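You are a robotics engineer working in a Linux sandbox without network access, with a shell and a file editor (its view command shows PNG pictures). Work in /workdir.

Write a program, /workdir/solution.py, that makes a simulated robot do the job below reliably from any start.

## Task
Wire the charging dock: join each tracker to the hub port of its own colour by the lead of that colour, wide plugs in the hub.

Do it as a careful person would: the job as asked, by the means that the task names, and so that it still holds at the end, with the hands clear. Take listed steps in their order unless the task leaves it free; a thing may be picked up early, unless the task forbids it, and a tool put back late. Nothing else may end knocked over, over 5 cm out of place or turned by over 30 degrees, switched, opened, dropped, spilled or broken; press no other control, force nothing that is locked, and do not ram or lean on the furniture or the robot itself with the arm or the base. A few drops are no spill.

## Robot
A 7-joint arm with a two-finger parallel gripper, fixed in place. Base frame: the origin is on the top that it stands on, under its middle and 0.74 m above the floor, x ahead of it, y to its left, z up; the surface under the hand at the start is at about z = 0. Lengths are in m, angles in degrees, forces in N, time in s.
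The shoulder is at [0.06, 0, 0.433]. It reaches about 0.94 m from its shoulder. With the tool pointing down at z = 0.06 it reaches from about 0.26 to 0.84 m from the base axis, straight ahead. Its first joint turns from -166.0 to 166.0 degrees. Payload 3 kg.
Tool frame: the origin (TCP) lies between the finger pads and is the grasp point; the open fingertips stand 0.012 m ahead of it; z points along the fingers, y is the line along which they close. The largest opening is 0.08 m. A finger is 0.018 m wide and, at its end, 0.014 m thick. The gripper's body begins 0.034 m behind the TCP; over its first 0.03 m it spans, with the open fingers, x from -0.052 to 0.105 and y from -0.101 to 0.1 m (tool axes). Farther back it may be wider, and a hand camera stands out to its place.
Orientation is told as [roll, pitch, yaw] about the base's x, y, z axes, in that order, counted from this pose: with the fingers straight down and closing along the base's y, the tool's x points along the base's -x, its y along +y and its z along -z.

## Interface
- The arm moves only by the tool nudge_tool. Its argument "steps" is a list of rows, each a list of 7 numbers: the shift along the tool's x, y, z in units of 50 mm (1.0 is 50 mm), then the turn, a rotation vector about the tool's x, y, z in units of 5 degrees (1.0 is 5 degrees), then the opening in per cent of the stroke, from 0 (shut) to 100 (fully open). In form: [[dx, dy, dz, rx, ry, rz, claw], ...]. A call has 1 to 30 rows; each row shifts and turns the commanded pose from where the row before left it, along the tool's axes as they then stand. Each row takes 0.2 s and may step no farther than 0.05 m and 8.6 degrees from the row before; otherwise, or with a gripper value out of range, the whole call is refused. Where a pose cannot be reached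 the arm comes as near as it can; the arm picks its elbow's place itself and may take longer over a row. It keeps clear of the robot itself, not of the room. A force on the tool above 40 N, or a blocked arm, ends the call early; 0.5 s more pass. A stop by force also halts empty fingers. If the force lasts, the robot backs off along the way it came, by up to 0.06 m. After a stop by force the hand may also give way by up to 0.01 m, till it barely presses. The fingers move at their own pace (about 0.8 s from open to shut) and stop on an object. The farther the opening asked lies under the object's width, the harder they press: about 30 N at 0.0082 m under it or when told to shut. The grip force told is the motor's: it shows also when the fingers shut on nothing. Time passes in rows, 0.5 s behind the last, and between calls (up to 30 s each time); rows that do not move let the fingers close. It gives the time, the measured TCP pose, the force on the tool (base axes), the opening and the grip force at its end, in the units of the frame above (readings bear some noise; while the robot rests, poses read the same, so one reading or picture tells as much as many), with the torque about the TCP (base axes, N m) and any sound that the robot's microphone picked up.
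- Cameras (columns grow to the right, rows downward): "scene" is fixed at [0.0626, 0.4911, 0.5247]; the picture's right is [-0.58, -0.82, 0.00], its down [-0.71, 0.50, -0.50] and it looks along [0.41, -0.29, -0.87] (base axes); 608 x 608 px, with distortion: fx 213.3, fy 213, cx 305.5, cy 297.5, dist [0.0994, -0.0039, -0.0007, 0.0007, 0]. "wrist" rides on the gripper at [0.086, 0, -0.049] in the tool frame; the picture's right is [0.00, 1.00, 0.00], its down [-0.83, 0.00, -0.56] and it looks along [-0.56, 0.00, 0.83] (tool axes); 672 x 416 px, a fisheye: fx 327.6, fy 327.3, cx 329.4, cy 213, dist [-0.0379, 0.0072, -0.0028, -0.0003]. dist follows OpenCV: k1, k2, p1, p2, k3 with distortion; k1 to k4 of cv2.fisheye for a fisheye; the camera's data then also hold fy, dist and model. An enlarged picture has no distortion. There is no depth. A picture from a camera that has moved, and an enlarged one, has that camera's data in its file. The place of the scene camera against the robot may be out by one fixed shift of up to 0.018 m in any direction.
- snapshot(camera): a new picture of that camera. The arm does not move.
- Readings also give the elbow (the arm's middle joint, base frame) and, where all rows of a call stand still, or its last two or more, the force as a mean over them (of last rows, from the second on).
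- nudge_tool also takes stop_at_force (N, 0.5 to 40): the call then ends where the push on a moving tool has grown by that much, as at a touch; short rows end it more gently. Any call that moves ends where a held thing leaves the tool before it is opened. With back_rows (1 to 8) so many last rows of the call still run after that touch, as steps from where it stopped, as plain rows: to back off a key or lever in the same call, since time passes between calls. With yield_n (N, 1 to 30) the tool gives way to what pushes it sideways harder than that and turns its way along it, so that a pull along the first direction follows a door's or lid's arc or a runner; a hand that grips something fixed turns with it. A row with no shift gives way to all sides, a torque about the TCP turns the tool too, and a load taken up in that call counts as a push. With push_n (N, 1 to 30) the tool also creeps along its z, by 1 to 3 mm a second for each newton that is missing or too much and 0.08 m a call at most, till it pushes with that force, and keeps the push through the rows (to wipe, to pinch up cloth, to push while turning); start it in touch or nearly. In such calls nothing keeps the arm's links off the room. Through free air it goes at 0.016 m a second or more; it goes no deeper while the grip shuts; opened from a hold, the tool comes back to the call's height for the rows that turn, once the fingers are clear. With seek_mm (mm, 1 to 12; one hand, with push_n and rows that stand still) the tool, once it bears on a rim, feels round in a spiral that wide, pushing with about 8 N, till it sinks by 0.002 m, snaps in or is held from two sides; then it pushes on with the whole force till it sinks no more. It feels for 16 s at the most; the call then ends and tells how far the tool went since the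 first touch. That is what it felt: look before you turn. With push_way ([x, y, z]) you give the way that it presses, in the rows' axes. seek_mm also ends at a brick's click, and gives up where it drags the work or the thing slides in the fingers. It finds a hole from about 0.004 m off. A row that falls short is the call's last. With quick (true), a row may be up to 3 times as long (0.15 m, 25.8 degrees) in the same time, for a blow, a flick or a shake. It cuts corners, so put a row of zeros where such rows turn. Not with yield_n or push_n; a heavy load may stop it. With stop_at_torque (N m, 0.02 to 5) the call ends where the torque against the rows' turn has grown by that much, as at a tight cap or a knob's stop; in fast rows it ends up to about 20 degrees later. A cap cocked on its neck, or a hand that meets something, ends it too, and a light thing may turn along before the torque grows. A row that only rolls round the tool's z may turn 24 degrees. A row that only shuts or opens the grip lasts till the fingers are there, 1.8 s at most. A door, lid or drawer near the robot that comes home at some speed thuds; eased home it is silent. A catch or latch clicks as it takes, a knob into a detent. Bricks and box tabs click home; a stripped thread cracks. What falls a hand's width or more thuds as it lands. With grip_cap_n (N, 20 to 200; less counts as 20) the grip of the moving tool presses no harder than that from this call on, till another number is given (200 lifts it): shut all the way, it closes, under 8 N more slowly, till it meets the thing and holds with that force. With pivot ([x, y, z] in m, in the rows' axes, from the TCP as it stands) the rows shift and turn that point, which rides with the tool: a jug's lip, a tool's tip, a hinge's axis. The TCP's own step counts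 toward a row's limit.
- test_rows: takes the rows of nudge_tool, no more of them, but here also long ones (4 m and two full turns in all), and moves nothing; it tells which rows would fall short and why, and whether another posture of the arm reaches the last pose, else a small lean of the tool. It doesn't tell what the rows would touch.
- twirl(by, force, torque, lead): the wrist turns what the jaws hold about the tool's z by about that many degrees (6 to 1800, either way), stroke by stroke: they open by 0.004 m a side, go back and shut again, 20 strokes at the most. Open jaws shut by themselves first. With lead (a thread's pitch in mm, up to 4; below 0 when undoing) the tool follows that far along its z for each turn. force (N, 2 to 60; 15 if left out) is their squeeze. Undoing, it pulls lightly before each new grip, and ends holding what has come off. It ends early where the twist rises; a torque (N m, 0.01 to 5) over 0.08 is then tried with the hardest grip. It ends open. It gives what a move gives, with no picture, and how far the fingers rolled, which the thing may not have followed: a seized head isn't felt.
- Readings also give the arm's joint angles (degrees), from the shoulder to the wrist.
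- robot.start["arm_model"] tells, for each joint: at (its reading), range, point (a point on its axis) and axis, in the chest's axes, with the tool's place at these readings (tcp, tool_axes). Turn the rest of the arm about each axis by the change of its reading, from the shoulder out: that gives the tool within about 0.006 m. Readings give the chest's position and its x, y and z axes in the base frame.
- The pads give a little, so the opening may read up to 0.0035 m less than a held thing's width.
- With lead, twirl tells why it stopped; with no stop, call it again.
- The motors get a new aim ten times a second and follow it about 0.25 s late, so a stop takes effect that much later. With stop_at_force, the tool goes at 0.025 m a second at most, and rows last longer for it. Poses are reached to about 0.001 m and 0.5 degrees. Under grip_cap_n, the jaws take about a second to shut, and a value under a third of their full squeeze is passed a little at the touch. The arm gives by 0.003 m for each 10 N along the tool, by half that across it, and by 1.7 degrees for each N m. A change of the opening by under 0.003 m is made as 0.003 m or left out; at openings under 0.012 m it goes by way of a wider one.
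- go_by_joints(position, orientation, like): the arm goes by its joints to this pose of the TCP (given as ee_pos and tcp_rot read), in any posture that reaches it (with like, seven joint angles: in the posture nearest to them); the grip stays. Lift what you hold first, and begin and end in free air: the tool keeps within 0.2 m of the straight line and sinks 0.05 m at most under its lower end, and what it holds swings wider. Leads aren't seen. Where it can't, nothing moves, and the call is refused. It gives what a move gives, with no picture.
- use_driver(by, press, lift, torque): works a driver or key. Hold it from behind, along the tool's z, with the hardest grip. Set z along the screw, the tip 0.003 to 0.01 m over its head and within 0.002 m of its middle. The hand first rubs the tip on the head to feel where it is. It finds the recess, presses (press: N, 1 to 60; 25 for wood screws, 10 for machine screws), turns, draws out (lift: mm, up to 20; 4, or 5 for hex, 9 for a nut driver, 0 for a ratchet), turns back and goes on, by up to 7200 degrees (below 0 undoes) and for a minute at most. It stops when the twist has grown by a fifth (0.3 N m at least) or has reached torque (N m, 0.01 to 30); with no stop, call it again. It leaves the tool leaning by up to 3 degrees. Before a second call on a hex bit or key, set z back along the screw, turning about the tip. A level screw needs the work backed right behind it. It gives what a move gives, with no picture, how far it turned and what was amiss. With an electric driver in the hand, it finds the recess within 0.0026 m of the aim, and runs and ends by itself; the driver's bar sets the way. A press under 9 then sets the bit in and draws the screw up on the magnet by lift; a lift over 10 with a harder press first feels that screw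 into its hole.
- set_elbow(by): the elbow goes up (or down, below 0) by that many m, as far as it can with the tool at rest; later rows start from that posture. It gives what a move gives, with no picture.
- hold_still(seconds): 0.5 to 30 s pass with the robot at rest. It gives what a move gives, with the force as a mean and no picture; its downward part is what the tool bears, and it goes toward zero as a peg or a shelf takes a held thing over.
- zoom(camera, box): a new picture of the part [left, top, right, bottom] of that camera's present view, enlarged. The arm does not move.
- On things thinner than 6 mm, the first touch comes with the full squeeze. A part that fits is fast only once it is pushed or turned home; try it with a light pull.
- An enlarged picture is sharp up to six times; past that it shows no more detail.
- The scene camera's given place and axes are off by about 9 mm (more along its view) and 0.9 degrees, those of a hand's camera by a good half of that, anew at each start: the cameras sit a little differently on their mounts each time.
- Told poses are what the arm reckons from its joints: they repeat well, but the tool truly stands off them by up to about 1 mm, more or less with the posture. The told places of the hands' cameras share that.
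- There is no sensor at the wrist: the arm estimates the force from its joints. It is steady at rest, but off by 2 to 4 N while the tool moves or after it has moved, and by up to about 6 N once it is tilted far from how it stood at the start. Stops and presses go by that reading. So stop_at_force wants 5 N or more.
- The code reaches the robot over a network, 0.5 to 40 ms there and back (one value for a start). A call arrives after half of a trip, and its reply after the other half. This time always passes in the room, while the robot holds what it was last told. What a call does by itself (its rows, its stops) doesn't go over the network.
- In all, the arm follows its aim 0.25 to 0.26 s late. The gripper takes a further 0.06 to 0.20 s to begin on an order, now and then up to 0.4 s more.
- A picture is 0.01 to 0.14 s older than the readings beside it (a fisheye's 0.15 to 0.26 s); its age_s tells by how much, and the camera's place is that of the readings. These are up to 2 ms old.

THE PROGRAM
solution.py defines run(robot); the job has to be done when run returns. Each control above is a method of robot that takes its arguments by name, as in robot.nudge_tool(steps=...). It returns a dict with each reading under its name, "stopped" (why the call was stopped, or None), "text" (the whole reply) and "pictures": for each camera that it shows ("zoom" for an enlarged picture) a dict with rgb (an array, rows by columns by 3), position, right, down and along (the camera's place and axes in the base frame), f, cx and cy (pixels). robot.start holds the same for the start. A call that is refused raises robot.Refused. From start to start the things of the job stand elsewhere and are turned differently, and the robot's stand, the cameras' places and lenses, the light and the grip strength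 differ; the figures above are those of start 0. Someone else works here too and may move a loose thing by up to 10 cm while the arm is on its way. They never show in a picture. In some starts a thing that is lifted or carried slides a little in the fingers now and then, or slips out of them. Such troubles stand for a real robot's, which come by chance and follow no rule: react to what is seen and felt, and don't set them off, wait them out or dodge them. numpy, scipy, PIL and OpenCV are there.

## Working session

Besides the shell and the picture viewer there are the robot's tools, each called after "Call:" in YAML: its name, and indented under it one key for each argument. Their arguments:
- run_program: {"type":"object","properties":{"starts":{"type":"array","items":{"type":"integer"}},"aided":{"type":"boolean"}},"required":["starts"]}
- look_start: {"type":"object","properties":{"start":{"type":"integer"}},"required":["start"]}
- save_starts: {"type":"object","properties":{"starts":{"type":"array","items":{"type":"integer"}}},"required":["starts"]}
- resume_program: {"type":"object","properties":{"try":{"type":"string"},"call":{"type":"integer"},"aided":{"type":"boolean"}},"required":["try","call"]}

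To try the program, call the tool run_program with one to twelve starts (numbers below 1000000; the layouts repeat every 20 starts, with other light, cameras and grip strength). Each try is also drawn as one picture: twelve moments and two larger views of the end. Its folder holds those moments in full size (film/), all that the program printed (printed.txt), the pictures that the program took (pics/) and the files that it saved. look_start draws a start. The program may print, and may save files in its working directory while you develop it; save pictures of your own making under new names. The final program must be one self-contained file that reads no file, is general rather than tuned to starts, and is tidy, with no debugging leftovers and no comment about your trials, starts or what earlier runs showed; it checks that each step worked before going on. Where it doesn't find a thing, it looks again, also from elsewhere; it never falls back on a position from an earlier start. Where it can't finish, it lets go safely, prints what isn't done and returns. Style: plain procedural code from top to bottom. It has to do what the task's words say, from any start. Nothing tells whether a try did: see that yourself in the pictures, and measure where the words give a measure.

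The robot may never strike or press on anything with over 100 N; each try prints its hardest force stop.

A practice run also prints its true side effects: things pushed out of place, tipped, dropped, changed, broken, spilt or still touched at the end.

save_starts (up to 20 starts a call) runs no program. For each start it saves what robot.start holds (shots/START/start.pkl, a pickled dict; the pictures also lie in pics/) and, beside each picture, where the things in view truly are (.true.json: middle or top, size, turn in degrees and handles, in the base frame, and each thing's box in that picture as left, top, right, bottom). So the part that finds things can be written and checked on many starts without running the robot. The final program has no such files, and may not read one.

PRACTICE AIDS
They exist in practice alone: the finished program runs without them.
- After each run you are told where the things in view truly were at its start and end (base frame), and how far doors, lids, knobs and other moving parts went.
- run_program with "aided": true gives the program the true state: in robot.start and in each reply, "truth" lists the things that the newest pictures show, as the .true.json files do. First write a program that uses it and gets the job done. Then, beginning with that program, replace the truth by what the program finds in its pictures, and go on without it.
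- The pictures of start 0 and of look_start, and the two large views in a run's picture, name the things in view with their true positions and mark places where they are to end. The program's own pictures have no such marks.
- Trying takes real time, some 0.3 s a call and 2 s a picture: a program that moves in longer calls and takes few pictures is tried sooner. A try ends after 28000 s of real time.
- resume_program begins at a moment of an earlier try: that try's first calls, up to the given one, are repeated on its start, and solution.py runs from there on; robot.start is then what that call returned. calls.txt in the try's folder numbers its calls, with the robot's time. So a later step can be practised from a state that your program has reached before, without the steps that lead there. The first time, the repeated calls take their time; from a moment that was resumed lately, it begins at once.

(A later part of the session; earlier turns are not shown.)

```bash
cd /workdir; cat src/g_run.py
```

```text
# ---------------------------------------------------------------- handling plugs

def lift_off(arm, place):
    """Lift the open fingers straight up from a place. Once past the ports they open wide, so that nothing stays hooked."""
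    fly(arm, leg(place), leg(place + 0.014 * UP, step=0.007), leg(above(place, max(place[2] + 0.014, 0.065)), step=0.025),
        leg(above(place), opening=max(arm["opening"], 0.026), step=0.013))


def let_go(arm, least=0.012):
    """Open just enough, draw back from the plug's shoulder, and lift the fingers."""
    move(arm, leg(opening=max(arm["width"] + 0.004, least)))
    lift_off(arm, arm["aim"] - 0.002 * unit(arm["aim_axes"][:, 0] * (1, 1, 0)))


def come_down(arm, tip, axes, opening=None):
    """Lower the fingertips to a place, feeling the way over the last part. Gives the height by which they fell short."""
    place = tcp_of(tip, axes)
    hover = above(place, CARRY_Z if beyond_the_dock(tip, axes) else max(0.057, place[2] + 0.025))
    if not fly(arm, *rise(arm), leg(above(place), axes, opening, step=0.035), leg(hover, step=0.02)):
        return np.inf
    move(arm, leg(place, step=0.005), stop_at_force=7)
    miss = arm["pos"] - place
    return miss[2] if np.linalg.norm(miss[:2]) < 0.003 else np.inf


def holds_as_meant(arm, bench, plug, hold):
    """Whether the fingers' width is that of the part that they were to close on, with nothing caught beside it."""
    widths = [BODY[kind][0] for kind in missing(bench, plug["colour"])]
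    spans = {"body": [(width - 0.0018, width + 0.0004) for width in widths], "collar": [(0.0035, 0.0062)],
             "any": [(0.0004, width + 0.0004) for width in widths], "cord": [(0.0004, 0.003)]}
    return any(least < arm["width"] < most for least, most in spans.get(hold, ()))


def roll_flat(arm, grip):
    """Roll a plug off its edge and into the gap between the fingers, where its cord can't twist it back.

    The higher finger's edge stands on the plug and draws it aside and down, till the lower finger is on the bench.
    The hand then eases off, so that the fingers don't shut under load. False where they didn't get down beside the plug."""
    level, heel = tool_axes(heading(grip["yaw"]), grip["tilt"]), 0.009 * np.sin(np.radians(grip["tilt"]))
    top = arm["aim"] + FINGERTIP * arm["aim_axes"][:, 2] - 0.002 * UP
    low = above(top + grip["draw"], heel + (grip["opening"] / 2 + FINGER_THICKNESS) * np.sin(np.radians(abs(grip["roll"]))) - 0.0023)
    move(arm, *[leg(tcp_of(tip, grip["axes"]), grip["axes"], step=0.002) for tip in (top, top + grip["draw"] / 2, low)],
         leg(tcp_of(above(low, heel - 0.0008), level), level, rows=4), stop_at_force=22)
    move(arm, leg(arm["pos"], arm["axes"]))
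    return (arm["pos"] + FINGERTIP * arm["axes"][:, 2])[2] < heel + 0.006


def pat_flat(arm):
    """Press the plug between the open fingers onto the bench. A bend in its cord may hold it up askew, so that it jams in a grip."""
    low = arm["aim"]
    move(arm, leg(low + 0.02 * UP, step=0.007), leg(opening=0.005))
    move(arm, leg(low + 0.003 * UP, step=0.003), stop_at_force=14)
    print("pat", round((arm["pos"] - low)[2] * 1000, 1))  #dbg


def take(arm, bench, plug, grip):
    """Close the fingers on a plug and draw it clear. False, with the hand up again, where they hold nothing or too much."""
    left = come_down(arm, grip["tip"] + grip["run-in"], grip["axes"], grip["opening"])
    sweeps = np.linalg.norm(grip["run-in"]) > 0.005
    if grip["hold"] == "rolling":
        landed = left < 0.016 and roll_flat(arm, grip)
    else:
        landed = left < (0.002 if sweeps else 0.0045) * (1 if bench["tries"][port_of(plug)] < 4 else 3)
    if landed:
        if grip["run-in"].any():
            move(arm, leg(tcp_of(grip["tip"], grip["axes"]) + UP * max(left, 0), grip["axes"], step=0.005), stop_at_force=10)
        move(arm, leg(opening=0))
        grip["tip"] = arm["pos"] + FINGERTIP * arm["axes"][:, 2]
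        if grip["hold"] in ("body", "any") and abs(arm["width"] - 0.0084) < 0.0006:
            plug["on edge"], grip["hold"] = True, "any"
            bench["on edge"].add(port_of(plug))
        if grip["hold"] == "rolling" and holds_as_meant(arm, bench, plug, "body"):
            grip["hold"] = "body"
        if holds_as_meant(arm, bench, plug, grip["hold"]):
            if move(arm, *[leg(arm["aim"] + shift, step=0.005) for shift in grip["way out"]], stop_at_force=10):
                return True
        print("take failed", round(left * 1000, 1), arm["width"])  #dbg
        jammed = grip["hold"] == "body" and 0 < arm["width"] - BODY[plug["kind"]][0] < 0.004
        move(arm, leg(opening=max(grip["opening"], arm["width"] + 0.004)))
        if jammed:
            pat_flat(arm)
    else: print("take failed", round(left * 1000, 1))  #dbg
    lift_off(arm, arm["aim"])
    return False


def free_spots(arm, bench, plug, grip):
    """Poses (x, y, yaw) for laying a plug down, the best first: clear of other leads, and where its own cord lets it lie.

    The plug stays on its side of its mate, as each crossing of the two twists the cord. Places where it lay to no avail cost more."""
    colour, side = plug["colour"], bench["curl"] * (1 if plug["kind"] == "wide" else -1)
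    ends = seats(bench, colour) + [other["pose"][0] for other in bench["plugs"] if other["colour"] == colour]
    end = ends[0] if ends else plug["pose"][0] - 0.06 * side
    if side * (plug["pose"][0] - end) < -0.03:
        side = -side
    if bench["waiting"] == mate_of(port_of(plug)):
        end = bench["ports"][bench["waiting"]]
    used = max(grip["cord"], 0.03)
    tries, laid = bench["tries"][port_of(plug)], bench["laid"][port_of(plug)]
    chance = np.random.default_rng(tries)
    places = [(x, y) for x in np.arange(-0.26, 0.255, 0.015) for y in (0.06, 0.08, 0.10, 0.12, 0.145, 0.17) if -0.13 < side * (x - end) < 0.22]
    spots = []
    for (x, y), price in zip(places, crowding(bench, colour, places)):
        gap = side * (x - end)
        price += 0.6 * (tries > 1) * chance.random() + 6 * np.linalg.norm(plug["pose"][:2] - (x, y)) + 3 * abs(x - bench["ports"][port_of(plug)]) \
            + 3 * np.exp(-(gap / 0.04) ** 2) + np.interp(gap, (-0.13, 0.05), (5, 0))
        price += sum(1.5 * np.exp(-(np.linalg.norm(place - (x, y)) / 0.035) ** 2) + 0.4 * (y < 0.11) for place in laid)
        if y < 0.1 and (plug["on edge"] or bench["waiting"] and abs(x) < 3 * HUB_PITCH):
            price += 3
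        splay = np.arctan2(x - end - 0.06 * side, 0.13)
        for turn in np.arange(-3, 4) * 0.3:
            behind = np.array([x, y, 0]) + (COLLAR_END - used) * heading(WAY_YAW + turn)
            spare = slack(bench, colour, behind, used)
            bend = np.arccos(heading(WAY_YAW + turn) @ unit(behind - (end, 0.067, 0)))
            strain = 25 * max(0.08 - spare + 0.03 * (bend - np.sin(bend)), 0)
            if behind[1] < 0.24 and spare > 0:
                spots.append((price + abs(turn - splay) + 0.5 * abs(turn) + strain, x, y, WAY_YAW + turn))
    return [spot[1:] for spot in sorted(spots)]


def lay_off(arm, bench, plug, opening):
    """Let go of a plug that was moved on the bench, and enter it as the one to go on with."""
    let_go(arm, opening)
    bench["plugs"].append(plug)
    bench["moved"] = port_of(plug)


def put_down(arm, bench, plug, grip):
    """Lay the held plug on a free part of the bench. One that dangles by its cord is turned only once it is there."""
    height = max(grip["tip"][2] - plug["pose"][2] + LYING_Z, 0)
    askew = plug["pose"][3] - grip["yaw"]
    if grip["hold"] == "cord":
        reach = spin(-grip["yaw"] * UP) @ (plug["pose"][:3] - grip["tip"])
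    else:
        askew = np.pi * round(askew / np.pi)
        reach = -grip["place"] * heading(askew)
    tip, axes = above(arm["aim"] + FINGERTIP * arm["aim_axes"][:, 2], height), arm["aim_axes"]
    refused = set()
    for x, y, yaw in free_spots(arm, bench, plug, grip):
        to = above(np.array([x, y, 0]) - spin((yaw - askew) * UP) @ reach, height)
        to_axes = tool_axes(heading(yaw - askew), grip["tilt"], grip["roll"] * (grip["hold"] != "body"))
        if yaw in refused or not hand_clear(arm, bench, to, to_axes, 0.022):
            continue
        if in_reach(arm, (above(arm["aim"]), arm["aim_axes"]), (above(to), to_axes), (tcp_of(to, to_axes), to_axes)):
            plug = dict(plug, pose=np.array([x, y, LYING_Z, yaw, 0]))
            tip, axes = to, to_axes
            break
        refused.add(yaw)
    print("put down", (plug["pose"][:2] * 1000).round(), round((np.degrees(plug["pose"][3]) + 270) % 360 - 180))  #dbg
    if grip["hold"] == "cord":
        fly(arm, *rise(arm), leg(above(tip), step=0.02))
    come_down(arm, tip, axes)
    bench["laid"][port_of(plug)].append(plug["pose"][:2])
    lay_off(arm, bench, plug, 0.012 if grip["hold"] == "cord" else 0.022)


def carry(arm, bench, to, axes):
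    """Lift the held plug and bring the hand to a pose. Past seated leads it goes nose first, so that they slide off its cord."""
    start = above(arm["aim"])
    slanted = spin(UP * np.sign(to[0] - start[0])) @ axes
    by_way_of = [(start + 0.25 * (to - start), slanted), (to, slanted)]
    if len(bench["seated"]) < 2 or abs(to[0] - start[0]) < 0.08 \
            or not in_reach(arm, (start, arm["aim_axes"]), *by_way_of, (to, axes)):
        by_way_of = []
    return fly(arm, leg(start, step=0.02), *[leg(*pose, step=0.03) for pose in by_way_of], leg(to, axes, step=0.03), leg())


def see_in_hand(arm, bench, plug, expected, doubted):
    """The kind and pose of the held plug, which should be near the expected pose. None where no picture shows it.

    It is taken to lie level, unless that is doubted or the picture plainly tells otherwise."""
    view = look(arm, 200, (330, 290))
    white = plug["colour"] == "white"
    sights = [(view, lead_evidence(view, 0.085)["light" if white else plug["colour"]])]
    plainly = 0 if doubted else 0.07 if not white else 0.12 if arm["width"] < 0.009 else 0.3
    fits = []
    for kind in missing(bench, plug["colour"]):
        if arm["width"] < 0.009 or abs(arm["width"] - BODY[kind][0]) < 0.002:
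            outline = plug_outline(*BODY[kind], 0.0004 * (arm["width"] > 0.009))
            gaps = (0.002, 0.001, 0.0005, 0.0003)
            score, level = fit_plug(sights, outline, expected, level_play(0.0015, 0.005, 0.05), gaps, 0.002, white)
            free_score, free = fit_plug(sights, outline, level, np.diag([0.001, 0.004, 0.004, 0.04, 0.15]), gaps, 0.004, white)
            print("in hand", kind, round(score, 2), ((level - expected) * 1000).round(1), round(free_score, 2), ((free - expected) * 1000).round(1))  #dbg
            fits.append((free_score, kind, free) if free_score > score + plainly else (score, kind, level))
    score, kind, pose = max(fits, key=lambda fit: fit[0], default=(0, None, None))
    steepest = 0.5 if score > 0.78 or bench["tries"][port_of(plug)] > 3 else 0.3
    return (kind, pose) if score > 0.6 and abs(pose[4]) < steepest else None


def line_up(arm, bench, port, pose):
    """The tool's place and axes with the held plug home in the port, and the plug's middle from the TCP then.

    The nose is set a little high, as it dips under the push, or as nearly so as the hand has room for. None where it has none."""
    for pitch in (0.04, 0, *np.clip(pose[4], (-0.05, -0.1), (0.07, 0.1))):
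        turn = plug_frames(np.r_[0, 0, 0, WAY_YAW, pitch]).T @ plug_frames(pose)
        offset, axes = turn @ (pose[:3] - arm["pos"]), turn @ arm["axes"]
        home = np.array([bench["ports"][port], SEATED_Y, PORT_Z - pitch * SEATED_Y]) - offset
        if hand_clear(arm, bench, home + FINGERTIP * axes[:, 2], axes, arm["width"]):
            return home, axes, offset
    return None


def collar_grip(arm, bench, pose):
    """The grip on the collar of a plug that sits in its port at this pose, with the fingers as upright as there is room for."""
    way = heading(pose[3])
    tip = pose[:3] + COLLAR_HOLD * way - 0.008 * UP
    tilt = next((tilt for tilt in (5, 11, 17) if hand_clear(arm, bench, tip + 0.008 * WAY, tool_axes(WAY, tilt - 3), 0.005)), 23)
    return {"hold": "collar", "place": COLLAR_HOLD, "tilt": tilt, "roll": 0, "yaw": pose[3], "axes": tool_axes(way, tilt),
            "opening": 0.015, "tip": tip, "run-in": -0.002 * way, "cord": 0.0, "way out": []}


def press(arm, travel=0.017):
    """Press the held plug into its port, hard, and ease off again.

    The hand is led a little down and nose up, against the way in which the arm gives."""
    onward = leg(arm["aim"] + travel * (WAY - 0.12 * UP), spin(3 * travel * NOSE_UP) @ arm["aim_axes"], step=0.003)
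    still_pushing = move(arm, onward, stop_at_force=34)
    print("press", arm["snapped"], still_pushing, arm["width"], arm["reply"]["force"])  #dbg
    if still_pushing:
        move(arm, leg(arm["pos"], arm["axes"]))


def push_home(arm, bench, plug, hold, home, unsure):
    """From just before the port, press the plug in; home is where the TCP would then be. Where it doesn't snap, press on its shoulder.

    Where its line is unsure it feels for the port first. One that doesn't sink then may yet sit in a stiff port's mouth.
    Tells whether the plug went in."""
    farthest, axes = TIP[plug["kind"]] - SEATED_Y - 0.002, arm["aim_axes"]
    arm["snapped"] = False
    if unsure:
        move(arm, leg(rows=3), push_n=25, seek_mm=3.5, push_way=(axes.T @ WAY).tolist())
        arm["aim"], arm["aim_axes"] = arm["pos"], arm["axes"]
        short = arm["pos"][1] - home[1]
        print("seek", "snap" * arm["snapped"], round(short * 1000, 1), arm["reply"].get("the tool went since the first touch"))  #dbg
        if short < -0.005 or abs(arm["pos"][0] - home[0]) > 0.0045 and not arm["snapped"]:
            return False
        if arm["snapped"]:
            return True
        if short > farthest - 0.0005:
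            move(arm, leg(home - short * WAY, axes, step=0.001))
    press(arm, arm["aim"][1] - home[1] + (0.006 if hold == "body" else 0.012))
    if arm["snapped"]:
        return True
    short = arm["pos"][1] - home[1] + 0.0005
    print("short", round(short * 1000, 1))  #dbg
    if not -0.005 < short < farthest:
        return False
    if hold == "body":
        grip = collar_grip(arm, bench, home_pose(bench, port_of(plug)) + (0, farthest, 0, 0, 0))
        move(arm, leg(opening=arm["width"] + 0.004))
        move(arm, leg(tcp_of(grip["tip"], grip["axes"]), grip["axes"], step=0.007), leg(rows=2), leg(opening=0))
    if holds_as_meant(arm, bench, plug, "collar"):
        press(arm)
    return True


def plug_in(arm, bench, plug, grip):
    """Carry the held plug to its port, push it home, let go and look. False, still holding it, where it didn't go in."""
    axes = carry_axes(grip)
    home = tcp_of(seated_tip(bench, plug, grip), axes)
    if not carry(arm, bench, above(home - 0.04 * WAY), axes):
        return False
    offset = home_pose(bench, port_of(plug))[:3] - home
    for attempt in range(3):
        seen = holds_as_meant(arm, bench, plug, grip["hold"]) and see_in_hand(arm, bench, plug, np.r_[arm["pos"] + offset, WAY_YAW, 0], attempt == 1)
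        if not seen:
            plug["on edge"] = grip["hold"] == "collar"
            return False
        plug["kind"], pose = seen
        lined_up = line_up(arm, bench, port_of(plug), pose)
        if not lined_up:
            return False
        home, axes, offset = lined_up
        before = home - WAY * (TIP[plug["kind"]] - SEATED_Y + 0.0025)
        if fly(arm, leg(before - 0.006 * WAY + 0.02 * UP, axes, step=0.02), leg(before - 0.004 * WAY, step=0.008), leg(before)) \
                and push_home(arm, bench, plug, grip["hold"], home, attempt > 0 or abs(pose[4]) > 0.03):
            let_go(arm)
            bench["limits"][port_of(plug)], bench["missed"][port_of(plug)] = 0.0, []
            confirm_seat(arm, bench, port_of(plug))
            return True
        fly(arm, leg(before - 0.004 * WAY, axes, step=0.006), leg(above(home - 0.04 * WAY), step=0.02), leg())
    return False


def deliver(arm, bench, plug, grip):
    """Bring the held plug into its port if it is held for that, else to a better place on the bench."""
    bench["plugs"] = [other for other in bench["plugs"] if port_of(other) != port_of(plug)]
    if grip["cord"] > STIFF_CORD:
        lay_off(arm, bench, plug, 0.012)
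        return
    if grip["hold"] in ("body", "collar") and not bench["waiting"]:
        if plug_in(arm, bench, plug, grip):
            return
        bench["missed"][port_of(plug)].append(grip)
    if arm["width"] > 0.0004:
        put_down(arm, bench, plug, grip)
    else:
        let_go(arm)


def seated_plug(port, pose):
    return {"colour": port[0], "kind": port[1], "pose": pose, "score": 1.0, "on edge": False, "wideness": 0.0}


def unplug(arm, bench, port):
    """Draw a tracker's plug out by its body and lay it on the bench, so that the twist can go out of its cord. Its mate goes next."""
    pose = look_at_seat(arm, bench, port)
    if port not in bench["seated"]:
        return
    print("=====", *port, "unplug")  #dbg
    grip = dict(collar_grip(arm, bench, pose), hold="body", place=-0.005, tilt=14, axes=tool_axes(WAY, 14), opening=0.019,
                tip=pose[:3] - 0.005 * WAY - 0.003 * UP)
    bench["seated"].remove(port)
    bench["proud"].discard(port)
    if take(arm, bench, seated_plug(port, pose), grip):
        if move(arm, leg(arm["aim"] - 0.014 * WAY, step=0.001), leg(arm["aim"] - 0.025 * WAY, step=0.006)):
            bench["waiting"] = mate_of(port)
            put_down(arm, bench, seated_plug(port, pose), grip)
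            bench["waiting"], bench["moved"] = None, mate_of(port)
            return
        let_go(arm)
    bench["seated"].add(port)
    look_at_seat(arm, bench, port)


def handle(arm, bench, port, plug):
    """One try at a loose plug. One that doesn't show, or shows badly, may be in its port after all; else it is sought along its cord.

    A wide plug that its cord keeps on edge, or that can't be got in for another reason, has its other end freed."""
    bench["tries"][port] += 1
    bench["moved"] = None
    at_port = plug is None or (plug["score"] < 0.7 and np.linalg.norm((plug["pose"] - home_pose(bench, port))[:2]) < 0.025)
    if at_port and bench["tries"][port] > 1:
        look_at_seat(arm, bench, port)
        if port in bench["seated"]:
            return
    missed = bench["missed"][port]
    doubtful = plug is None or (len(missed) % 2 and (plug["score"] < 0.6 or missed[-2:] == [None, None]))
    seen = guess_plug(arm, bench, port) if doubtful else inspect(arm, bench, plug)
    if not seen:
        missed.append(None)
        return
    plug, view, evidence = seen
    plug["on edge"] |= port in bench["on edge"] and 0 < plug["score"] < 0.86
    bench["on edge"].discard(port)
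    print("=====", plug["colour"], plug["kind"], round(plug["score"], 2), (plug["pose"][:2] * 1000).round(1), round((np.degrees(plug["pose"][3]) + 270) % 360 - 180), plug["on edge"], round(plug["wideness"], 2))  #dbg
    if port[1] == "wide" and mate_of(port) in bench["seated"] and bench["tries"][port] % (4 if plug["on edge"] else 12) == 0:
        unplug(arm, bench, mate_of(port))
        return
    grip = plan_grip(arm, bench, plug, view, evidence)
    if grip and grip["hold"] == "cord":
        follow_arch(arm, bench, plug, grip, view)
    if grip and take(arm, bench, plug, grip):
        missed.clear()
        deliver(arm, bench, plug, grip)
    else:
        missed.append(grip)
        bench["moved"] = port if grip and grip["hold"] == "rolling" else None


def make_room(arm, bench, plug, other):
    """Lay another plug aside, so that this one can go next."""
    bench["waiting"] = port_of(plug)
    handle(arm, bench, port_of(other), other)
    bench["waiting"], bench["moved"] = None, port_of(plug)


def reseat(arm, bench, port):
    """One try at a plug that isn't known to be home: press it in, or on every third try draw it out and plug it in anew.

    Where the fingers missed it, it may droop from its port; then it is taken lower down and laid on the bench."""
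    pose = look_at_seat(arm, bench, port)
    bench["reseated"][port] += 1
    if port not in bench["proud"]:
        return
    print("=====", *port, "proud")  #dbg
    bench["seated"].remove(port)
    droop = 0.008 * (len(bench["missed"][port]) % 3)
    plug = seated_plug(port, pose - (0, 0, droop, 0, 0))
    grip = collar_grip(arm, bench, plug["pose"])
    arm["snapped"] = False
    if take(arm, bench, plug, grip):
        bench["missed"][port] = []
        straight = above(np.array([bench["ports"][port], arm["aim"][1]]), arm["aim"][2])
        move(arm, leg(straight, tool_axes(WAY, grip["tilt"]), step=0.003))
        if droop or bench["reseated"][port] % 3 == 0:
            bench["proud"].remove(port)
            fly(arm, leg(arm["aim"] - 0.02 * WAY, step=0.005))
            deliver(arm, bench, plug, dict(grip, hold="any") if droop else grip)
            return
        press(arm)
        let_go(arm)
    else:
        bench["missed"][port].append(grip)
    confirm_seat(arm, bench, port)


def find_ports(arm):
    """The ports' places, measured anew where the first pictures of the dock don't agree."""
    for afresh in (False, True, True):
        hub = search_hub(arm, afresh)
        ports = hub and measure_dock(arm, hub)
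        if ports:
            return ports
    return None


def first_look(arm, ports):
    """What is known of the bench after one look over it. Curl tells on which side of the narrow plugs the wide ones lie."""
    bench = {"ports": ports, "seated": set(), "proud": set(), "on edge": set(), "plugs": [], "moved": None, "waiting": None,
             "limits": dict.fromkeys(ports, 0.0), "tries": dict.fromkeys(ports, 0), "reseated": dict.fromkeys(ports, 0),
             "missed": {port: [] for port in ports}, "laid": {port: [] for port in ports},
             "map": {colour: np.zeros(MAP_SHAPE, np.float32) for colour in COLOURS}}
    survey(arm, bench)
    places = {port_of(plug): plug["pose"][0] for plug in bench["plugs"]}
    gaps = [x - places.get(mate_of(port), x) for port, x in places.items() if port[1] == "wide"]
    overlaps = {(upper, plug["colour"]) for plug in bench["plugs"] for upper in HUES
                if upper != plug["colour"] and overlap(bench, plug, upper) > 0}
    middles = {colour: np.mean([x for port, x in places.items() if port[0] == colour] or [np.inf]) for colour in COLOURS}
    return dict(bench, curl=1 if sum(gaps) >= 0 else -1, overlaps=overlaps, middles=middles)


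def run(robot):
    arm = {"robot": robot, "mount": np.zeros(7), "opening": 0.08, "origin": np.zeros(3), "frame": np.eye(3),
           "popped": False, "snapped": False}
    note(arm, robot.start)
    ports = find_ports(arm)
    if ports is None:
        print("Not done: the dock's ports were not found, so no lead is plugged in.")
        return
    print(ports)  #dbg
    arm["opening"] = 0.022
    bench = first_look(arm, ports)
    surveys, checked = 0, False
    for _ in range(MOST_STEPS):
        proud = [port for port in sorted(bench["proud"]) if bench["reseated"][port] < MOST_RESEATS]
        lost = [port for port in lost_ports(bench) if bench["tries"][port] < MOST_TRIES]
        plug = next_plug(bench)
        if arm["popped"] or not (plug or proud or checked):
            check_seats(arm, bench)
            checked = True
        elif lost and surveys < (1 if plug else 2):
            survey(arm, bench, closely=surveys > 0)
            surveys += 1
        elif proud or plug or lost:
            seated = len(bench["seated"])
            if proud:
                reseat(arm, bench, proud[0])
            elif plug and in_the_way(bench, plug):
                make_room(arm, bench, plug, in_the_way(bench, plug))
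            else:
                handle(arm, bench, port_of(plug) if plug else min(lost, key=bench["tries"].get), plug)
            checked = False
            if len(bench["seated"]) != seated or not bench["plugs"]:
                surveys = 0
        else:
            break
        if arm["reply"]["t"] > LIMIT: break  #dbg
    fly(arm, *rise(arm), leg(np.array([0.0, 0.15, 0.18]), tool_axes(WAY, 30)))
    look(arm)  #dbg
    left = [f"{kind} {colour}" for colour, kind in ports if (colour, kind) not in bench["seated"] - bench["proud"]]
    print("Not done: these plugs are not in their ports: " + ", ".join(left) if left else "All five leads are plugged in.")
LIMIT = 1000  #dbg
```

```bash
cd /workdir; cat src/d_plugs.py src/e_bench.py
```

```text
# ---------------------------------------------------------------- seeing plugs

def plug_frames(poses):
    """For poses (x, y, z, yaw, pitch) of a plug's body: its axes toward the tip, to the side and up, as rows."""
    cy, sy, cp, sp = np.cos(poses[..., 3]), np.sin(poses[..., 3]), np.cos(poses[..., 4]), np.sin(poses[..., 4])
    return np.stack([np.stack(row, -1) for row in ((cp * cy, cp * sy, sp), (-sy, cy, 0 * cy), (-sp * cy, -sp * sy, cp))], -2)


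@functools.lru_cache(maxsize=None)
def plug_outline(width, thickness, pinch=0.0):
    """Points on the outline of a plug's body and collar, for each side that it is seen from, and their normals.

    Pinch is how much of the body's rear half the pads hide on either side."""
    half, top = width / 2, thickness / 2 - 0.0008
    points = np.zeros((3, 3, 32, 3))
    for ahead, aside in itertools.product((-1, 0, 1), repeat=2):
        marks = []
        for side in (-1, 1):
            level = -top if side == aside else top
            marks += [(a, side * (half - pinch * (a < 0.002)), level) for a in np.linspace(-0.011, 0.011, 7)]
            marks += [(a, side * (0.0034 + (a - SHOULDER) / 9), 0) for a in (-0.016, -0.018, -0.020)]
            marks += [(SHOULDER, side * (half - b), -top if ahead < 0 else top) for b in (0.0014, 0.0018, 0.0022)]
            marks += [(-SHOULDER, side * b * half, 0.0005 if ahead > 0 else top) for b in (0.15, 0.4, 0.6)]
        points[ahead + 1, aside + 1] = marks
    normals = [normal for side in (-1, 1) for normal in [(0, side, 0)] * 10 + [(-1, 0, 0)] * 3 + [(1, 0, 0)] * 3]
    return points, np.array(normals, float)


def plug_scores(view, evidence, outline, poses, gap, either_way=False):
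    """How well the picture shows a plug at each pose, up to 1, by probes that gap inside and outside its outline."""
    frames = plug_frames(poses)
    toward = np.einsum("nij,nj->ni", frames, unit(view["centre"] - poses[:, :3]))
    facing = (toward[:, :2] > 0.1).astype(int) - (toward[:, :2] < -0.1) + 1
    points, normals = outline[0][facing[:, 0], facing[:, 1]], outline[1]
    probes = np.concatenate([points - normals * gap, points + normals * gap], 1)
    inner, outer = np.split(sample(evidence, project(view, probes @ frames + poses[:, None, :3])), 2, 1)
    contrast = np.abs(inner - outer) if either_way else inner - outer
    return np.tanh(1.5 * np.maximum(contrast, -0.2)).mean(1) / np.tanh(1.5)


def softened(view, evidence, point, blur):
    """The part of the evidence round a point, blurred by that length, with the view that belongs to it."""
    scale = view["focal"] / ((point - view["centre"]) @ view["axes"][:, 2])
    shrink = max(1.0, blur * scale / 2)
    half = int(0.04 * scale / shrink)
    corner = project(view, point) - half * shrink
    part = cv2.warpAffine(evidence, np.c_[np.eye(2) * shrink, corner], (2 * half, 2 * half),
                          flags=cv2.INTER_LINEAR | cv2.WARP_INVERSE_MAP, borderMode=cv2.BORDER_REPLICATE)
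    part_view = dict(view, focal=view["focal"] / shrink, cx=(view["cx"] - corner[0]) / shrink, cy=(view["cy"] - corner[1]) / shrink)
    return part_view, cv2.GaussianBlur(part, (0, 0), max(0.3, blur * scale / shrink))


def level_play(x, y, yaw):
    """The likely changes of a plug's pose that keep it level, as rows."""
    return np.array([[x, 0, 0, 0, 0], [0, y, 0, 0, 0], [0, 0, 0, yaw, 0]])


def fit_plug(sights, outline, first, play, gaps, stiffness=0.0, either_way=False):
    """The best pose that the rows of play lead to from the first one, by random search in a shrinking cloud: (score, pose).

    A sight is a view with its evidence."""
    random = np.random.default_rng(0)
    middle, spread, pose = np.zeros(len(play)), np.eye(len(play)), first
    for gap in gaps:
        soft = [softened(*sight, pose[:3], 0.5 * gap) for sight in sights]
        for _ in range(2):
            shares = random.multivariate_normal(middle, spread, 50 * len(play), method="eigh")
            scores = np.mean([plug_scores(*sight, outline, first + shares @ play, gap, either_way) for sight in soft], 0)
            best = shares[np.argsort(stiffness * (shares ** 2).sum(1) - scores)[:len(shares) // 10]]
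            middle, spread = best.mean(0), 0.3 * spread + np.cov(best.T)
        pose = first + middle @ play
    return float(np.mean([plug_scores(*sight, outline, pose[None], 0.0008, either_way) for sight in sights])), pose


def lead_evidence(view, distance):
    """For each colour a picture that is 0 on the bench and about 1 on a lead of that colour at that distance."""
    scale = view["focal"] / distance
    image = cv2.GaussianBlur(balanced(view["rgb"]), (0, 0), 0.7)
    hue, strength = hue_and_strength(image)
    strength = np.maximum(strength - 0.08, 0)
    near = np.ones((int(0.0015 * scale) | 1,) * 2, np.uint8)
    coloured = strength / np.maximum(cv2.dilate(strength, near), 0.25)
    evidence = {name: coloured * near_hue(hue, name) for name in HUES}
    light = np.log(image.min(2) + 8)
    size = max(8, int(len(light) / scale / 0.002))
    small, taken = (cv2.resize(a, (size, size), interpolation=cv2.INTER_AREA) for a in (light, coloured))
    bench = np.maximum(cv2.morphologyEx(small + 9 * (taken > 0.1).astype(np.float32), cv2.MORPH_OPEN, np.ones((13, 13), np.uint8)),
                       cv2.medianBlur((small * 40).astype(np.uint8), 21) / np.float32(40))
    above = np.maximum(light - cv2.resize(bench, light.shape[::-1]) - 0.03, 0) * (strength < 0.1)
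    evidence["white"] = above / np.maximum(cv2.dilate(above, near), 0.13)
    evidence["light"] = light / 0.2
    return evidence


def white_cords(light, coloured, scale):
    """A picture that is about 1 on thin bright lines with darker, colourless bench on both sides."""
    shrink = min(1.0, 1 / (0.0006 * scale))
    small, taken = (cv2.resize(a, None, fx=shrink, fy=shrink, interpolation=cv2.INTER_AREA) for a in (light, coloured))
    taken = 5 * np.clip(taken * 6 - 1, 0, 1)
    y, x = np.mgrid[-14:15, -14:15] / (scale * shrink)
    ridge = np.zeros_like(small)
    for angle in np.arange(10) * np.pi / 10:
        along, across = x * np.cos(angle) + y * np.sin(angle), y * np.cos(angle) - x * np.sin(angle)
        strips = [np.exp(-(along / 0.003) ** 2 - ((across - offset) / 0.0006) ** 2) for offset in (0, -0.0034, 0.0034)]
        middle, left, right = (cv2.filter2D(small + sign * taken, -1, strip / strip.sum()) for strip, sign in zip(strips, (-1, 1, 1)))
        ridge = np.maximum(ridge, middle - np.maximum(left, right))
    return np.minimum(cv2.resize(ridge, light.shape[::-1]) / 0.675, 1)


def hide(view, image, corners):
    """Blank the part of a picture that a convex body with these corners covers."""
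    pixels = np.clip(project(view, np.asarray(corners)), -8000, 8000).astype(np.int32)
    cv2.fillConvexPoly(image, cv2.convexHull(pixels), 0)


def box_corners(xs, ys, zs):
    return np.array(list(itertools.product(xs, ys, zs)), float)


def bench_evidence(view):
    """The evidence of a picture from above. Its layer clear is 0 where the dock or the hand hides the bench.

    Under cords it has a layer for each colour that leaves out the bench's pale patches, and with them the white plugs."""
    evidence = lead_evidence(view, view["centre"][2])
    clear = np.ones_like(evidence["light"])
    hide(view, clear, box_corners((-0.30, 0.30), (-0.2, 0.0005), (0, HUB_TOP)))
    hide(view, clear, box_corners((-0.05, 0.011), (-0.11, 0.11), (-0.03, 0.013)) @ view["tool_axes"].T + view["tool"])
    cords = {name: evidence[name] * clear for name in HUES}
    cords["white"] = clear * white_cords(evidence["light"], np.max([evidence[name] for name in HUES], 0), view["focal"] / view["centre"][2])
    return dict(evidence, clear=clear, cords=cords)


def cord_behind(view, layer, poses):
    """For each pose of a plug, how well the layer shows a cord right behind its collar, up to 1."""
    probes = np.array([[(COLLAR_END - back, aside, 0) for aside in np.arange(-4, 5) * 0.001] for back in (0.006, 0.010, 0.014)])
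    return sample(layer, project(view, probes @ plug_frames(poses)[:, None] + poses[:, None, None, :3])).max(2).mean(1)


def find_plugs(view, evidence, colour, seats):
    """The loose plugs that the evidence of one colour shows; seats are the places of this colour's seated plugs.

    A pale patch of the bench may pass for a white plug, and a white plug's bright tip for its collar, but neither has a cord."""
    loose = evidence[colour] * evidence["clear"]
    for x in seats:
        hide(view, loose, box_corners((x - 0.009, x + 0.009), (0, 0.032), (0.030, 0.038)))
    scale = view["focal"] / view["centre"][2]
    solid = (cv2.GaussianBlur(loose, (0, 0), 0.0006 * scale) > 0.5).astype(np.uint8)
    depth = cv2.distanceTransform(solid, cv2.DIST_L2, 3) / scale
    turns, shifts = (g.ravel() for g in np.meshgrid(np.radians(np.arange(0, 360, 10)), np.arange(-3, 4) * 0.003))
    thinner = 0.0004 + 1.2 / scale if colour == "white" else -0.0004
    found = []
    for _ in range(30 if colour == "white" else 5):
        row, column = np.unravel_index(depth.argmax(), depth.shape)
        if depth[row, column] < 0.0034:
            break
        cv2.circle(depth, (int(column), int(row)), int(0.016 * scale), 0, -1)
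        point = on_level(view, [column, row], 0.007)
        poses = np.c_[point[:2] + shifts[:, None] * np.c_[np.cos(turns), np.sin(turns)], 0 * turns + LYING_Z, turns, 0 * turns]
        soft = softened(view, loose, point, 0.001)
        corded = 0.25 * cord_behind(view, evidence["cords"][colour], poses) if colour == "white" else 0
        fits = {}
        for shape, (width, thickness) in BODY.items():
            outline = plug_outline(round(width - thinner, 4), thickness)
            scores = plug_scores(*soft, outline, poses, 0.002)
            best = np.argmax(scores + corded)
            fits[shape] = (0.0, None)
            if scores[best] > 0.4:
                fits[shape] = fit_plug([(view, loose)], outline, poses[best], level_play(0.0015, 0.0015, 0.08), (0.0012, 0.0006))
        shape = max(fits, key=lambda name: fits[name][0])
        score, pose = fits[shape]
        if score > 0.4 and (colour != "white" or score > 0.68 or follow_cord(view, evidence, colour, pose, lying, 0.03)[2].sum() > 3):
            found.append({"colour": colour, "score": score, "pose": pose, "on edge": shape == "on edge",
                          "wideness": -0.05 if shape == "on edge" else fits["wide"][0] - fits["narrow"][0]})
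    return found


def hanging(places):
    """The places, each at the height at which a cord from a seated plug would pass it."""
    return np.concatenate([places[..., :2], np.interp(places[..., 1:2], (0.045, 0.09, 0.16), (PORT_Z, 0.025, 0.005))], -1)


def lying(places):
    return np.concatenate([places[..., :2], np.full_like(places[..., :1], 0.004)], -1)


def cord_layer(view, evidence, colour, without):
    """The evidence of one colour's cord, blanked along these places."""
    layer = evidence["cords"][colour].copy()
    for place in without:
        hide(view, layer, place + box_corners((-0.0035, 0.0035), (-0.0035, 0.0035), (0,)))
    return layer


def follow_cord(view, evidence, colour, pose, level, length, without=(), gap=0.04):
    """Trace the cord of a plug at this pose, up to a longer gap than that: its places, its directions, and where it is seen."""
    soft = cv2.GaussianBlur(cord_layer(view, evidence, colour, without), (0, 0), 0.001 * view["focal"] / view["centre"][2])
    rear = pose[:3] + COLLAR_END * heading(pose[3])
    start = on_level(view, project(view, rear), level(rear)[2])
    bends = np.linspace(-0.24, 0.24, 7)
    paths, scores = np.array([[[start[0], start[1], pose[3] + np.pi, 1.0]]]), np.zeros(1)
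    for _ in range(int(length / CORD_STEP)):
        angles = (paths[:, -1, 2:3] + bends).ravel()
        places = np.repeat(paths[:, -1, :2], len(bends), 0) + CORD_STEP * np.c_[np.cos(angles), np.sin(angles)]
        pixels = project(view, level(places))
        in_view = in_picture(view, pixels) & (sample(evidence["clear"], pixels) > 0.5)
        seen = sample(soft, pixels) * in_view
        totals = (scores[:, None] - 3 * bends ** 2).ravel() + np.where(in_view, np.minimum(1.5 * seen, 0.8), 0.4 * (places[:, 1] > 0.01))
        order = np.argsort(-totals)
        unlike = np.unique(np.round(np.c_[places / 0.0015, angles / 0.08])[order], axis=0, return_index=True)[1]
        kept = order[np.sort(unlike)[:400]]
        paths, scores = np.concatenate([paths[kept // len(bends)], np.c_[places, angles, seen][kept, None]], 1), totals[kept]
    shown = np.flatnonzero(paths[0, :, 3] > 0.45)
    path = paths[0, :shown[np.argmax(np.diff(shown, append=np.inf) > gap / CORD_STEP)] + 1]
    return level(path[:, :2]), path[:, 2], path[:, 3] > 0.45


# ---------------------------------------------------------------- keeping track of the bench

def missing(bench, colour):
    return [kind for kind in TIP if (colour, kind) not in bench["seated"]]


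def seats(bench, colour):
    return [bench["ports"][colour, kind] for kind in TIP if (colour, kind) in bench["seated"]]


def port_of(plug):
    return plug["colour"], plug["kind"]


def mate_of(port):
    return port[0], "wide" if port[1] == "narrow" else "narrow"


def lost_ports(bench):
    return [port for port in bench["ports"] if port not in bench["seated"] and port not in map(port_of, bench["plugs"])]


@functools.lru_cache(maxsize=None)
def map_points():
    columns, rows = np.meshgrid(np.arange(MAP_SHAPE[1]), np.arange(MAP_SHAPE[0]))
    return np.stack([MAP_CORNER[0] + columns * MAP_CELL, MAP_CORNER[1] + rows * MAP_CELL, 0 * rows + 0.003], -1)


def plainly_seen(view, evidence, point, margin):
    """Whether a place on the bench lies in the picture with that much room round it, and not behind the hand."""
    pixels = project(view, point + margin * box_corners((-1, 1), (0, 1), (0,)))
    ahead = project(view, point + margin * WAY)
    return in_picture(view, np.vstack([pixels, ahead])).all() and sample(evidence["clear"], pixels).min() > 0.5


def update_plugs(bench, view, evidence, colour):
    """Merge what a picture shows of a colour's loose plugs with what was known of them."""
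    kinds = missing(bench, colour)
    fresh = [plug for plug in find_plugs(view, evidence, colour, seats(bench, colour))
             if plainly_seen(view, evidence, plug["pose"][:3], 0.012) and abs(plug["pose"][0]) < 0.40 and plug["pose"][1] < 0.29]
    older = [plug for plug in bench["plugs"] if plug["colour"] == colour and not plainly_seen(view, evidence, plug["pose"][:3], 0.02)]
    for plug in older:
        plug["score"] = min(plug["score"], 0.7)
    kept = []
    for plug in sorted(fresh + older, key=lambda p: -p["score"]):
        if len(kept) < len(kinds) and all(np.linalg.norm(plug["pose"][:2] - other["pose"][:2]) > 0.011 for other in kept):
            kept.append(plug)
    kept.sort(key=lambda p: -p["wideness"])
    if len(kept) == 1 and kept[0]["wideness"] < 0:
        kinds = kinds[-1:]
    for plug, kind in zip(kept, kinds):
        plug["kind"] = kind
    bench["plugs"] = [plug for plug in bench["plugs"] if plug["colour"] != colour] + kept


def look_down(arm, bench, x, y, height, size):
    """Take a picture from straight above a place and enter the leads and plugs in it: (view, evidence)."""
    camera_to(arm, np.array([x, y, height]), WAY, np.clip(np.degrees(np.arctan2(y + 0.01, height)), 22, 32))
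    view = look(arm, size, (330, 170))
    evidence = bench_evidence(view)
    pixels = project(view, map_points())
    seen = in_picture(view, pixels) & (sample(evidence["clear"], pixels) > 0.9)
    for colour in COLOURS:
        bench["map"][colour][seen] = sample(evidence["cords"][colour], pixels[seen]) > 0.55
        if missing(bench, colour):
            update_plugs(bench, view, evidence, colour)
    return view, evidence


def along_the_dock(arm, bench, count):
    """Places spread along the row of ports, the nearer end first."""
    places = np.linspace(min(bench["ports"].values()) + 0.03, max(bench["ports"].values()), count)
    return places if arm["pos"][0] < places.mean() else places[::-1]


def survey(arm, bench, closely=False):
    """Look over the whole bench in front of the dock."""
    bench["plugs"] = []
    if not closely:
        for x in along_the_dock(arm, bench, 3):
            look_down(arm, bench, x, 0.14, 0.27, 330)
    else:
        for y in (0.06, 0.17):
            for x in along_the_dock(arm, bench, 4):
                look_down(arm, bench, 1.15 * x, y, 0.21, 320)
    print("survey", [(p["colour"][0] + p["kind"][0], round(p["score"], 2), *(p["pose"][:2] * 1000).round().astype(int).tolist(), round((np.degrees(p["pose"][3]) + 270) % 360 - 180)) for p in bench["plugs"]])  #dbg


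def inspect(arm, bench, plug):
    """Look at a plug from right above: (plug, view, evidence), or None where it isn't there any more."""
    for _ in range(3):
        place = plug["pose"][:3]
        x, y, _ = place - 0.025 * heading(plug["pose"][3])
        view, evidence = look_down(arm, bench, x, np.clip(y, 0.075, 0.19), 0.21, 330)
        near = [other for other in bench["plugs"]
                if other["colour"] == plug["colour"] and plainly_seen(view, evidence, other["pose"][:3], 0.012)]
        if not near:
            return None
        plug = min(near, key=lambda other: np.linalg.norm(other["pose"][:3] - place) + 0.03 * (other["kind"] != plug["kind"]))
        if np.linalg.norm(plug["pose"][:3] - place) < 0.025:
            break
    return plug, view, evidence


def guess_plug(arm, bench, port):
    """Follow the cord of a plug that doesn't show from its other end, and take the plug to lie where the cord is lost to view.

    Gives (plug, view, evidence), or None where the other end isn't known either."""
    ends = [plug["pose"] for plug in bench["plugs"] if port_of(plug) == mate_of(port)]
    if mate_of(port) in bench["seated"]:
        ends = [home_pose(bench, mate_of(port))]
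    if not ends:
        return None
    end = ends[0]
    middle = np.mean(np.r_[map_points()[bench["map"][port[0]] > 0, 0], end[0]])
    x, y, _ = (np.clip(middle, end[0] - 0.1, end[0] + 0.1), 0.12, 0) + 0.025 * heading(2.0 * bench["tries"][port])
    view, evidence = look_down(arm, bench, x, y, 0.27, 400)
    places, directions, _ = follow_cord(view, evidence, port[0], end, lying, CORD_LENGTH, gap=0.15)
    pose = np.r_[places[-1, :2] - COLLAR_END * heading(directions[-1])[:2], LYING_Z, directions[-1], 0]
    return {"colour": port[0], "kind": port[1], "pose": pose, "score": 0.0, "on edge": False, "wideness": 0.0,
            "hidden cord": min(CORD_LENGTH - CORD_STEP * len(places), 0.08)}, view, evidence


def home_pose(bench, port):
    return np.array([bench["ports"][port], SEATED_Y, PORT_Z, WAY_YAW, 0])


def judge_seat(view, evidence, bench, port):
    """Enter whether a picture from above shows this plug in its port, and whether it stands proud or askew. Gives its pose."""
    home, fits = home_pose(bench, port), []
    for turn in (0, -0.2, 0.2):
        score, pose = fit_plug([(view, evidence[port[0]])], plug_outline(*BODY[port[1]]), home + (-SEATED_Y * turn, 0, 0, turn, 0),
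                               level_play(0.0007, 0.003, 0.04), (0.0012, 0.0006))
        fits.append((score - abs(turn) / 2, pose))
    score, pose = max(fits, key=lambda fit: fit[0])
    askew = pose[3] - WAY_YAW
    print("seat", *port, round(score, 2), ((pose - home) * 1000).round(1))  #dbg
    bench["seated"].discard(port)
    bench["proud"].discard(port)
    if score > 0.45 and abs(pose[0] + pose[1] * askew - home[0]) < 0.003 and pose[1] < TIP[port[1]] + 0.001:
        bench["seated"].add(port)
        bench["plugs"] = [plug for plug in bench["plugs"] if port_of(plug) != port]
        if pose[1] > bench["limits"][port] or abs(askew) > 0.12 + 0.06 * bench["reseated"][port]:
            bench["proud"].add(port)
    return pose


def look_at_seat(arm, bench, port):
    return judge_seat(*look_down(arm, bench, bench["ports"][port], 0.06, 0.21, 380), bench, port)


def confirm_seat(arm, bench, port):
    """Look at a plug that was just pushed, and note how far out it may show from now on. It isn't home before it has snapped."""
    bench["seated"].add(port)
    if arm["snapped"]:
        bench["limits"][port] = SEATED_Y + 0.003
    pose = look_at_seat(arm, bench, port)
    if port not in bench["proud"]:
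        bench["limits"][port] = np.clip(pose[1], SEATED_Y - 0.0008, SEATED_Y + 0.0005) + 0.0025


def check_seats(arm, bench):
    """Look at every plug that should be seated, and once more from right above at those that don't seem to be."""
    ports, places = sorted(bench["seated"]), along_the_dock(arm, bench, 3)
    for x in places:
        near = [port for port in ports if places[np.abs(places - bench["ports"][port]).argmin()] == x]
        if near:
            view, evidence = look_down(arm, bench, x, 0.035, 0.22, 380)
            for port in near:
                judge_seat(view, evidence, bench, port)
    for port in ports:
        if port not in bench["seated"] - bench["proud"]:
            look_at_seat(arm, bench, port)
    arm["popped"] = False


# ---------------------------------------------------------------- choosing the next plug

def covering(bench, colour, place):
    """How much the lead of that colour, once plugged in, would be in the way of taking a plug at this place."""
    a, b = bench["ports"][colour, "wide"], bench["ports"][colour, "narrow"]
    share = np.linspace(0, 1, 60)
    bow = np.c_[a + (b - a) * np.interp(share, (0, 0.14, 0.4, 0.6, 0.86, 1), (0, 0.02, 0.35, 0.65, 0.98, 1)),
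                np.interp(share, (0, 0.4, 0.5, 0.6, 1), (0, 0.14, 0.155, 0.14, 0))]
    x, y = place[:2]
    beneath = np.exp(-(min(abs(x - a), abs(x - b)) / 0.035) ** 2) * np.interp(y, (0.05, 0.09), (1.5, 0))
    return np.exp(-(np.linalg.norm(bow - (x, y), axis=1).min() / 0.02) ** 2) + beneath


def in_bight(bench, colour, place):
    """Whether a place lies between the two strands of a lead whose ends are both loose."""
    corners = [(plug["pose"][:3] - back * heading(plug["pose"][3]))[:2]
               for plug in bench["plugs"] if plug["colour"] == colour for back in (0, CORD_LENGTH / 2)]
    return len(corners) == 4 and cv2.pointPolygonTest(cv2.convexHull(np.float32(corners)), tuple(map(float, place[:2])), False) > 0


def overlap(bench, plug, colour):
    """1 where the lead of that colour lies over this plug's cord close behind it, -1 where it passes beneath, else 0.

    The upper cord shows in a gap of the lower one."""
    middle = (plug["pose"][:2] - 0.04 * heading(plug["pose"][3])[:2] - MAP_CORNER) / MAP_CELL
    own, other = (cv2.getRectSubPix(bench["map"][name], (141, 141), middle.round().tolist()) for name in (plug["colour"], colour))
    own_gaps, other_gaps = (cv2.morphologyEx(part, cv2.MORPH_BLACKHAT, cv2.getStructuringElement(cv2.MORPH_ELLIPSE, (25, 25)))
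                            for part in (own, other))
    cells = (other * own_gaps - own * other_gaps)[25:-25, 25:-25].sum()
    return np.sign(cells) * (abs(cells) > 5)


def first_end_price(bench, plug):
    """The trouble of beginning a lead with this plug: its mate should not come to lie under the port, nor far across it.

    A narrow mate near the dock is easily rolled onto its edge by a cord that is led across it."""
    price = 3 * (plug["on edge"] and bench["tries"][port_of(plug)] > 0)
    for mate in bench["plugs"]:
        if port_of(mate) == mate_of(port_of(plug)):
            port, side = bench["ports"][port_of(plug)], np.sign(mate["pose"][0] - plug["pose"][0])
            gap, span = side * (mate["pose"][0] - port), side * (bench["ports"][port_of(mate)] - port)
            price += 2 * np.exp(-(gap / 0.045) ** 2) + (gap < 0) * (1.5 * (span > 0) - 6 * gap) + np.interp(gap, (-0.16, -0.11), (5, 0))
            price += (mate["kind"] == "narrow" and gap < -0.03) * np.interp(mate["pose"][1], (0.08, 0.12), (3, 0))
    near = np.linalg.norm(map_points()[::2, ::2] - plug["pose"][:3], axis=-1) < 0.018
    return price + sum(layer[::2, ::2][near].sum() for name, layer in bench["map"].items() if name != plug["colour"]) / 40


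def next_plug(bench):
    """Lead by lead from the hub outward, since finished leads crowd the bench before the hub.

    A plug that was just moved comes first. One that gives trouble waits, and so does a lead that another one lies on."""
    left = [plug for plug in bench["plugs"] if bench["tries"][port_of(plug)] < MOST_TRIES]
    pinned = {lower for upper, lower in bench["overlaps"] if not seats(bench, upper)}

    def rank(plug):
        colour, tries = plug["colour"], bench["tries"][port_of(plug)]
        return (port_of(plug) != bench["moved"], tries // 5 + (tries > 0 and plug["score"] < 0.5),
                -len(seats(bench, colour)), colour in pinned, abs(bench["middles"][colour]), first_end_price(bench, plug))

    return min(left, key=rank, default=None)


def in_the_way(bench, plug):
    """A plug to lay aside before this one is plugged in: one that its lead would snare, or one that lies under its port."""
    colour, port = plug["colour"], bench["ports"][port_of(plug)]
    others = [other for other in bench["plugs"] if bench["tries"][port_of(other)] < 2]
    snared = [other for other in others
              if other["colour"] != colour and in_bight(bench, colour, other["pose"]) and overlap(bench, other, colour) < 0]
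    beneath = [other for other in others if port_of(other) != port_of(plug) and abs(other["pose"][0] - port) < 0.042
               and other["pose"][1] < (0.085 if other["colour"] == colour else 0.045 * (plug["kind"] == "wide"))]
    return next(iter(snared + beneath), None)
```

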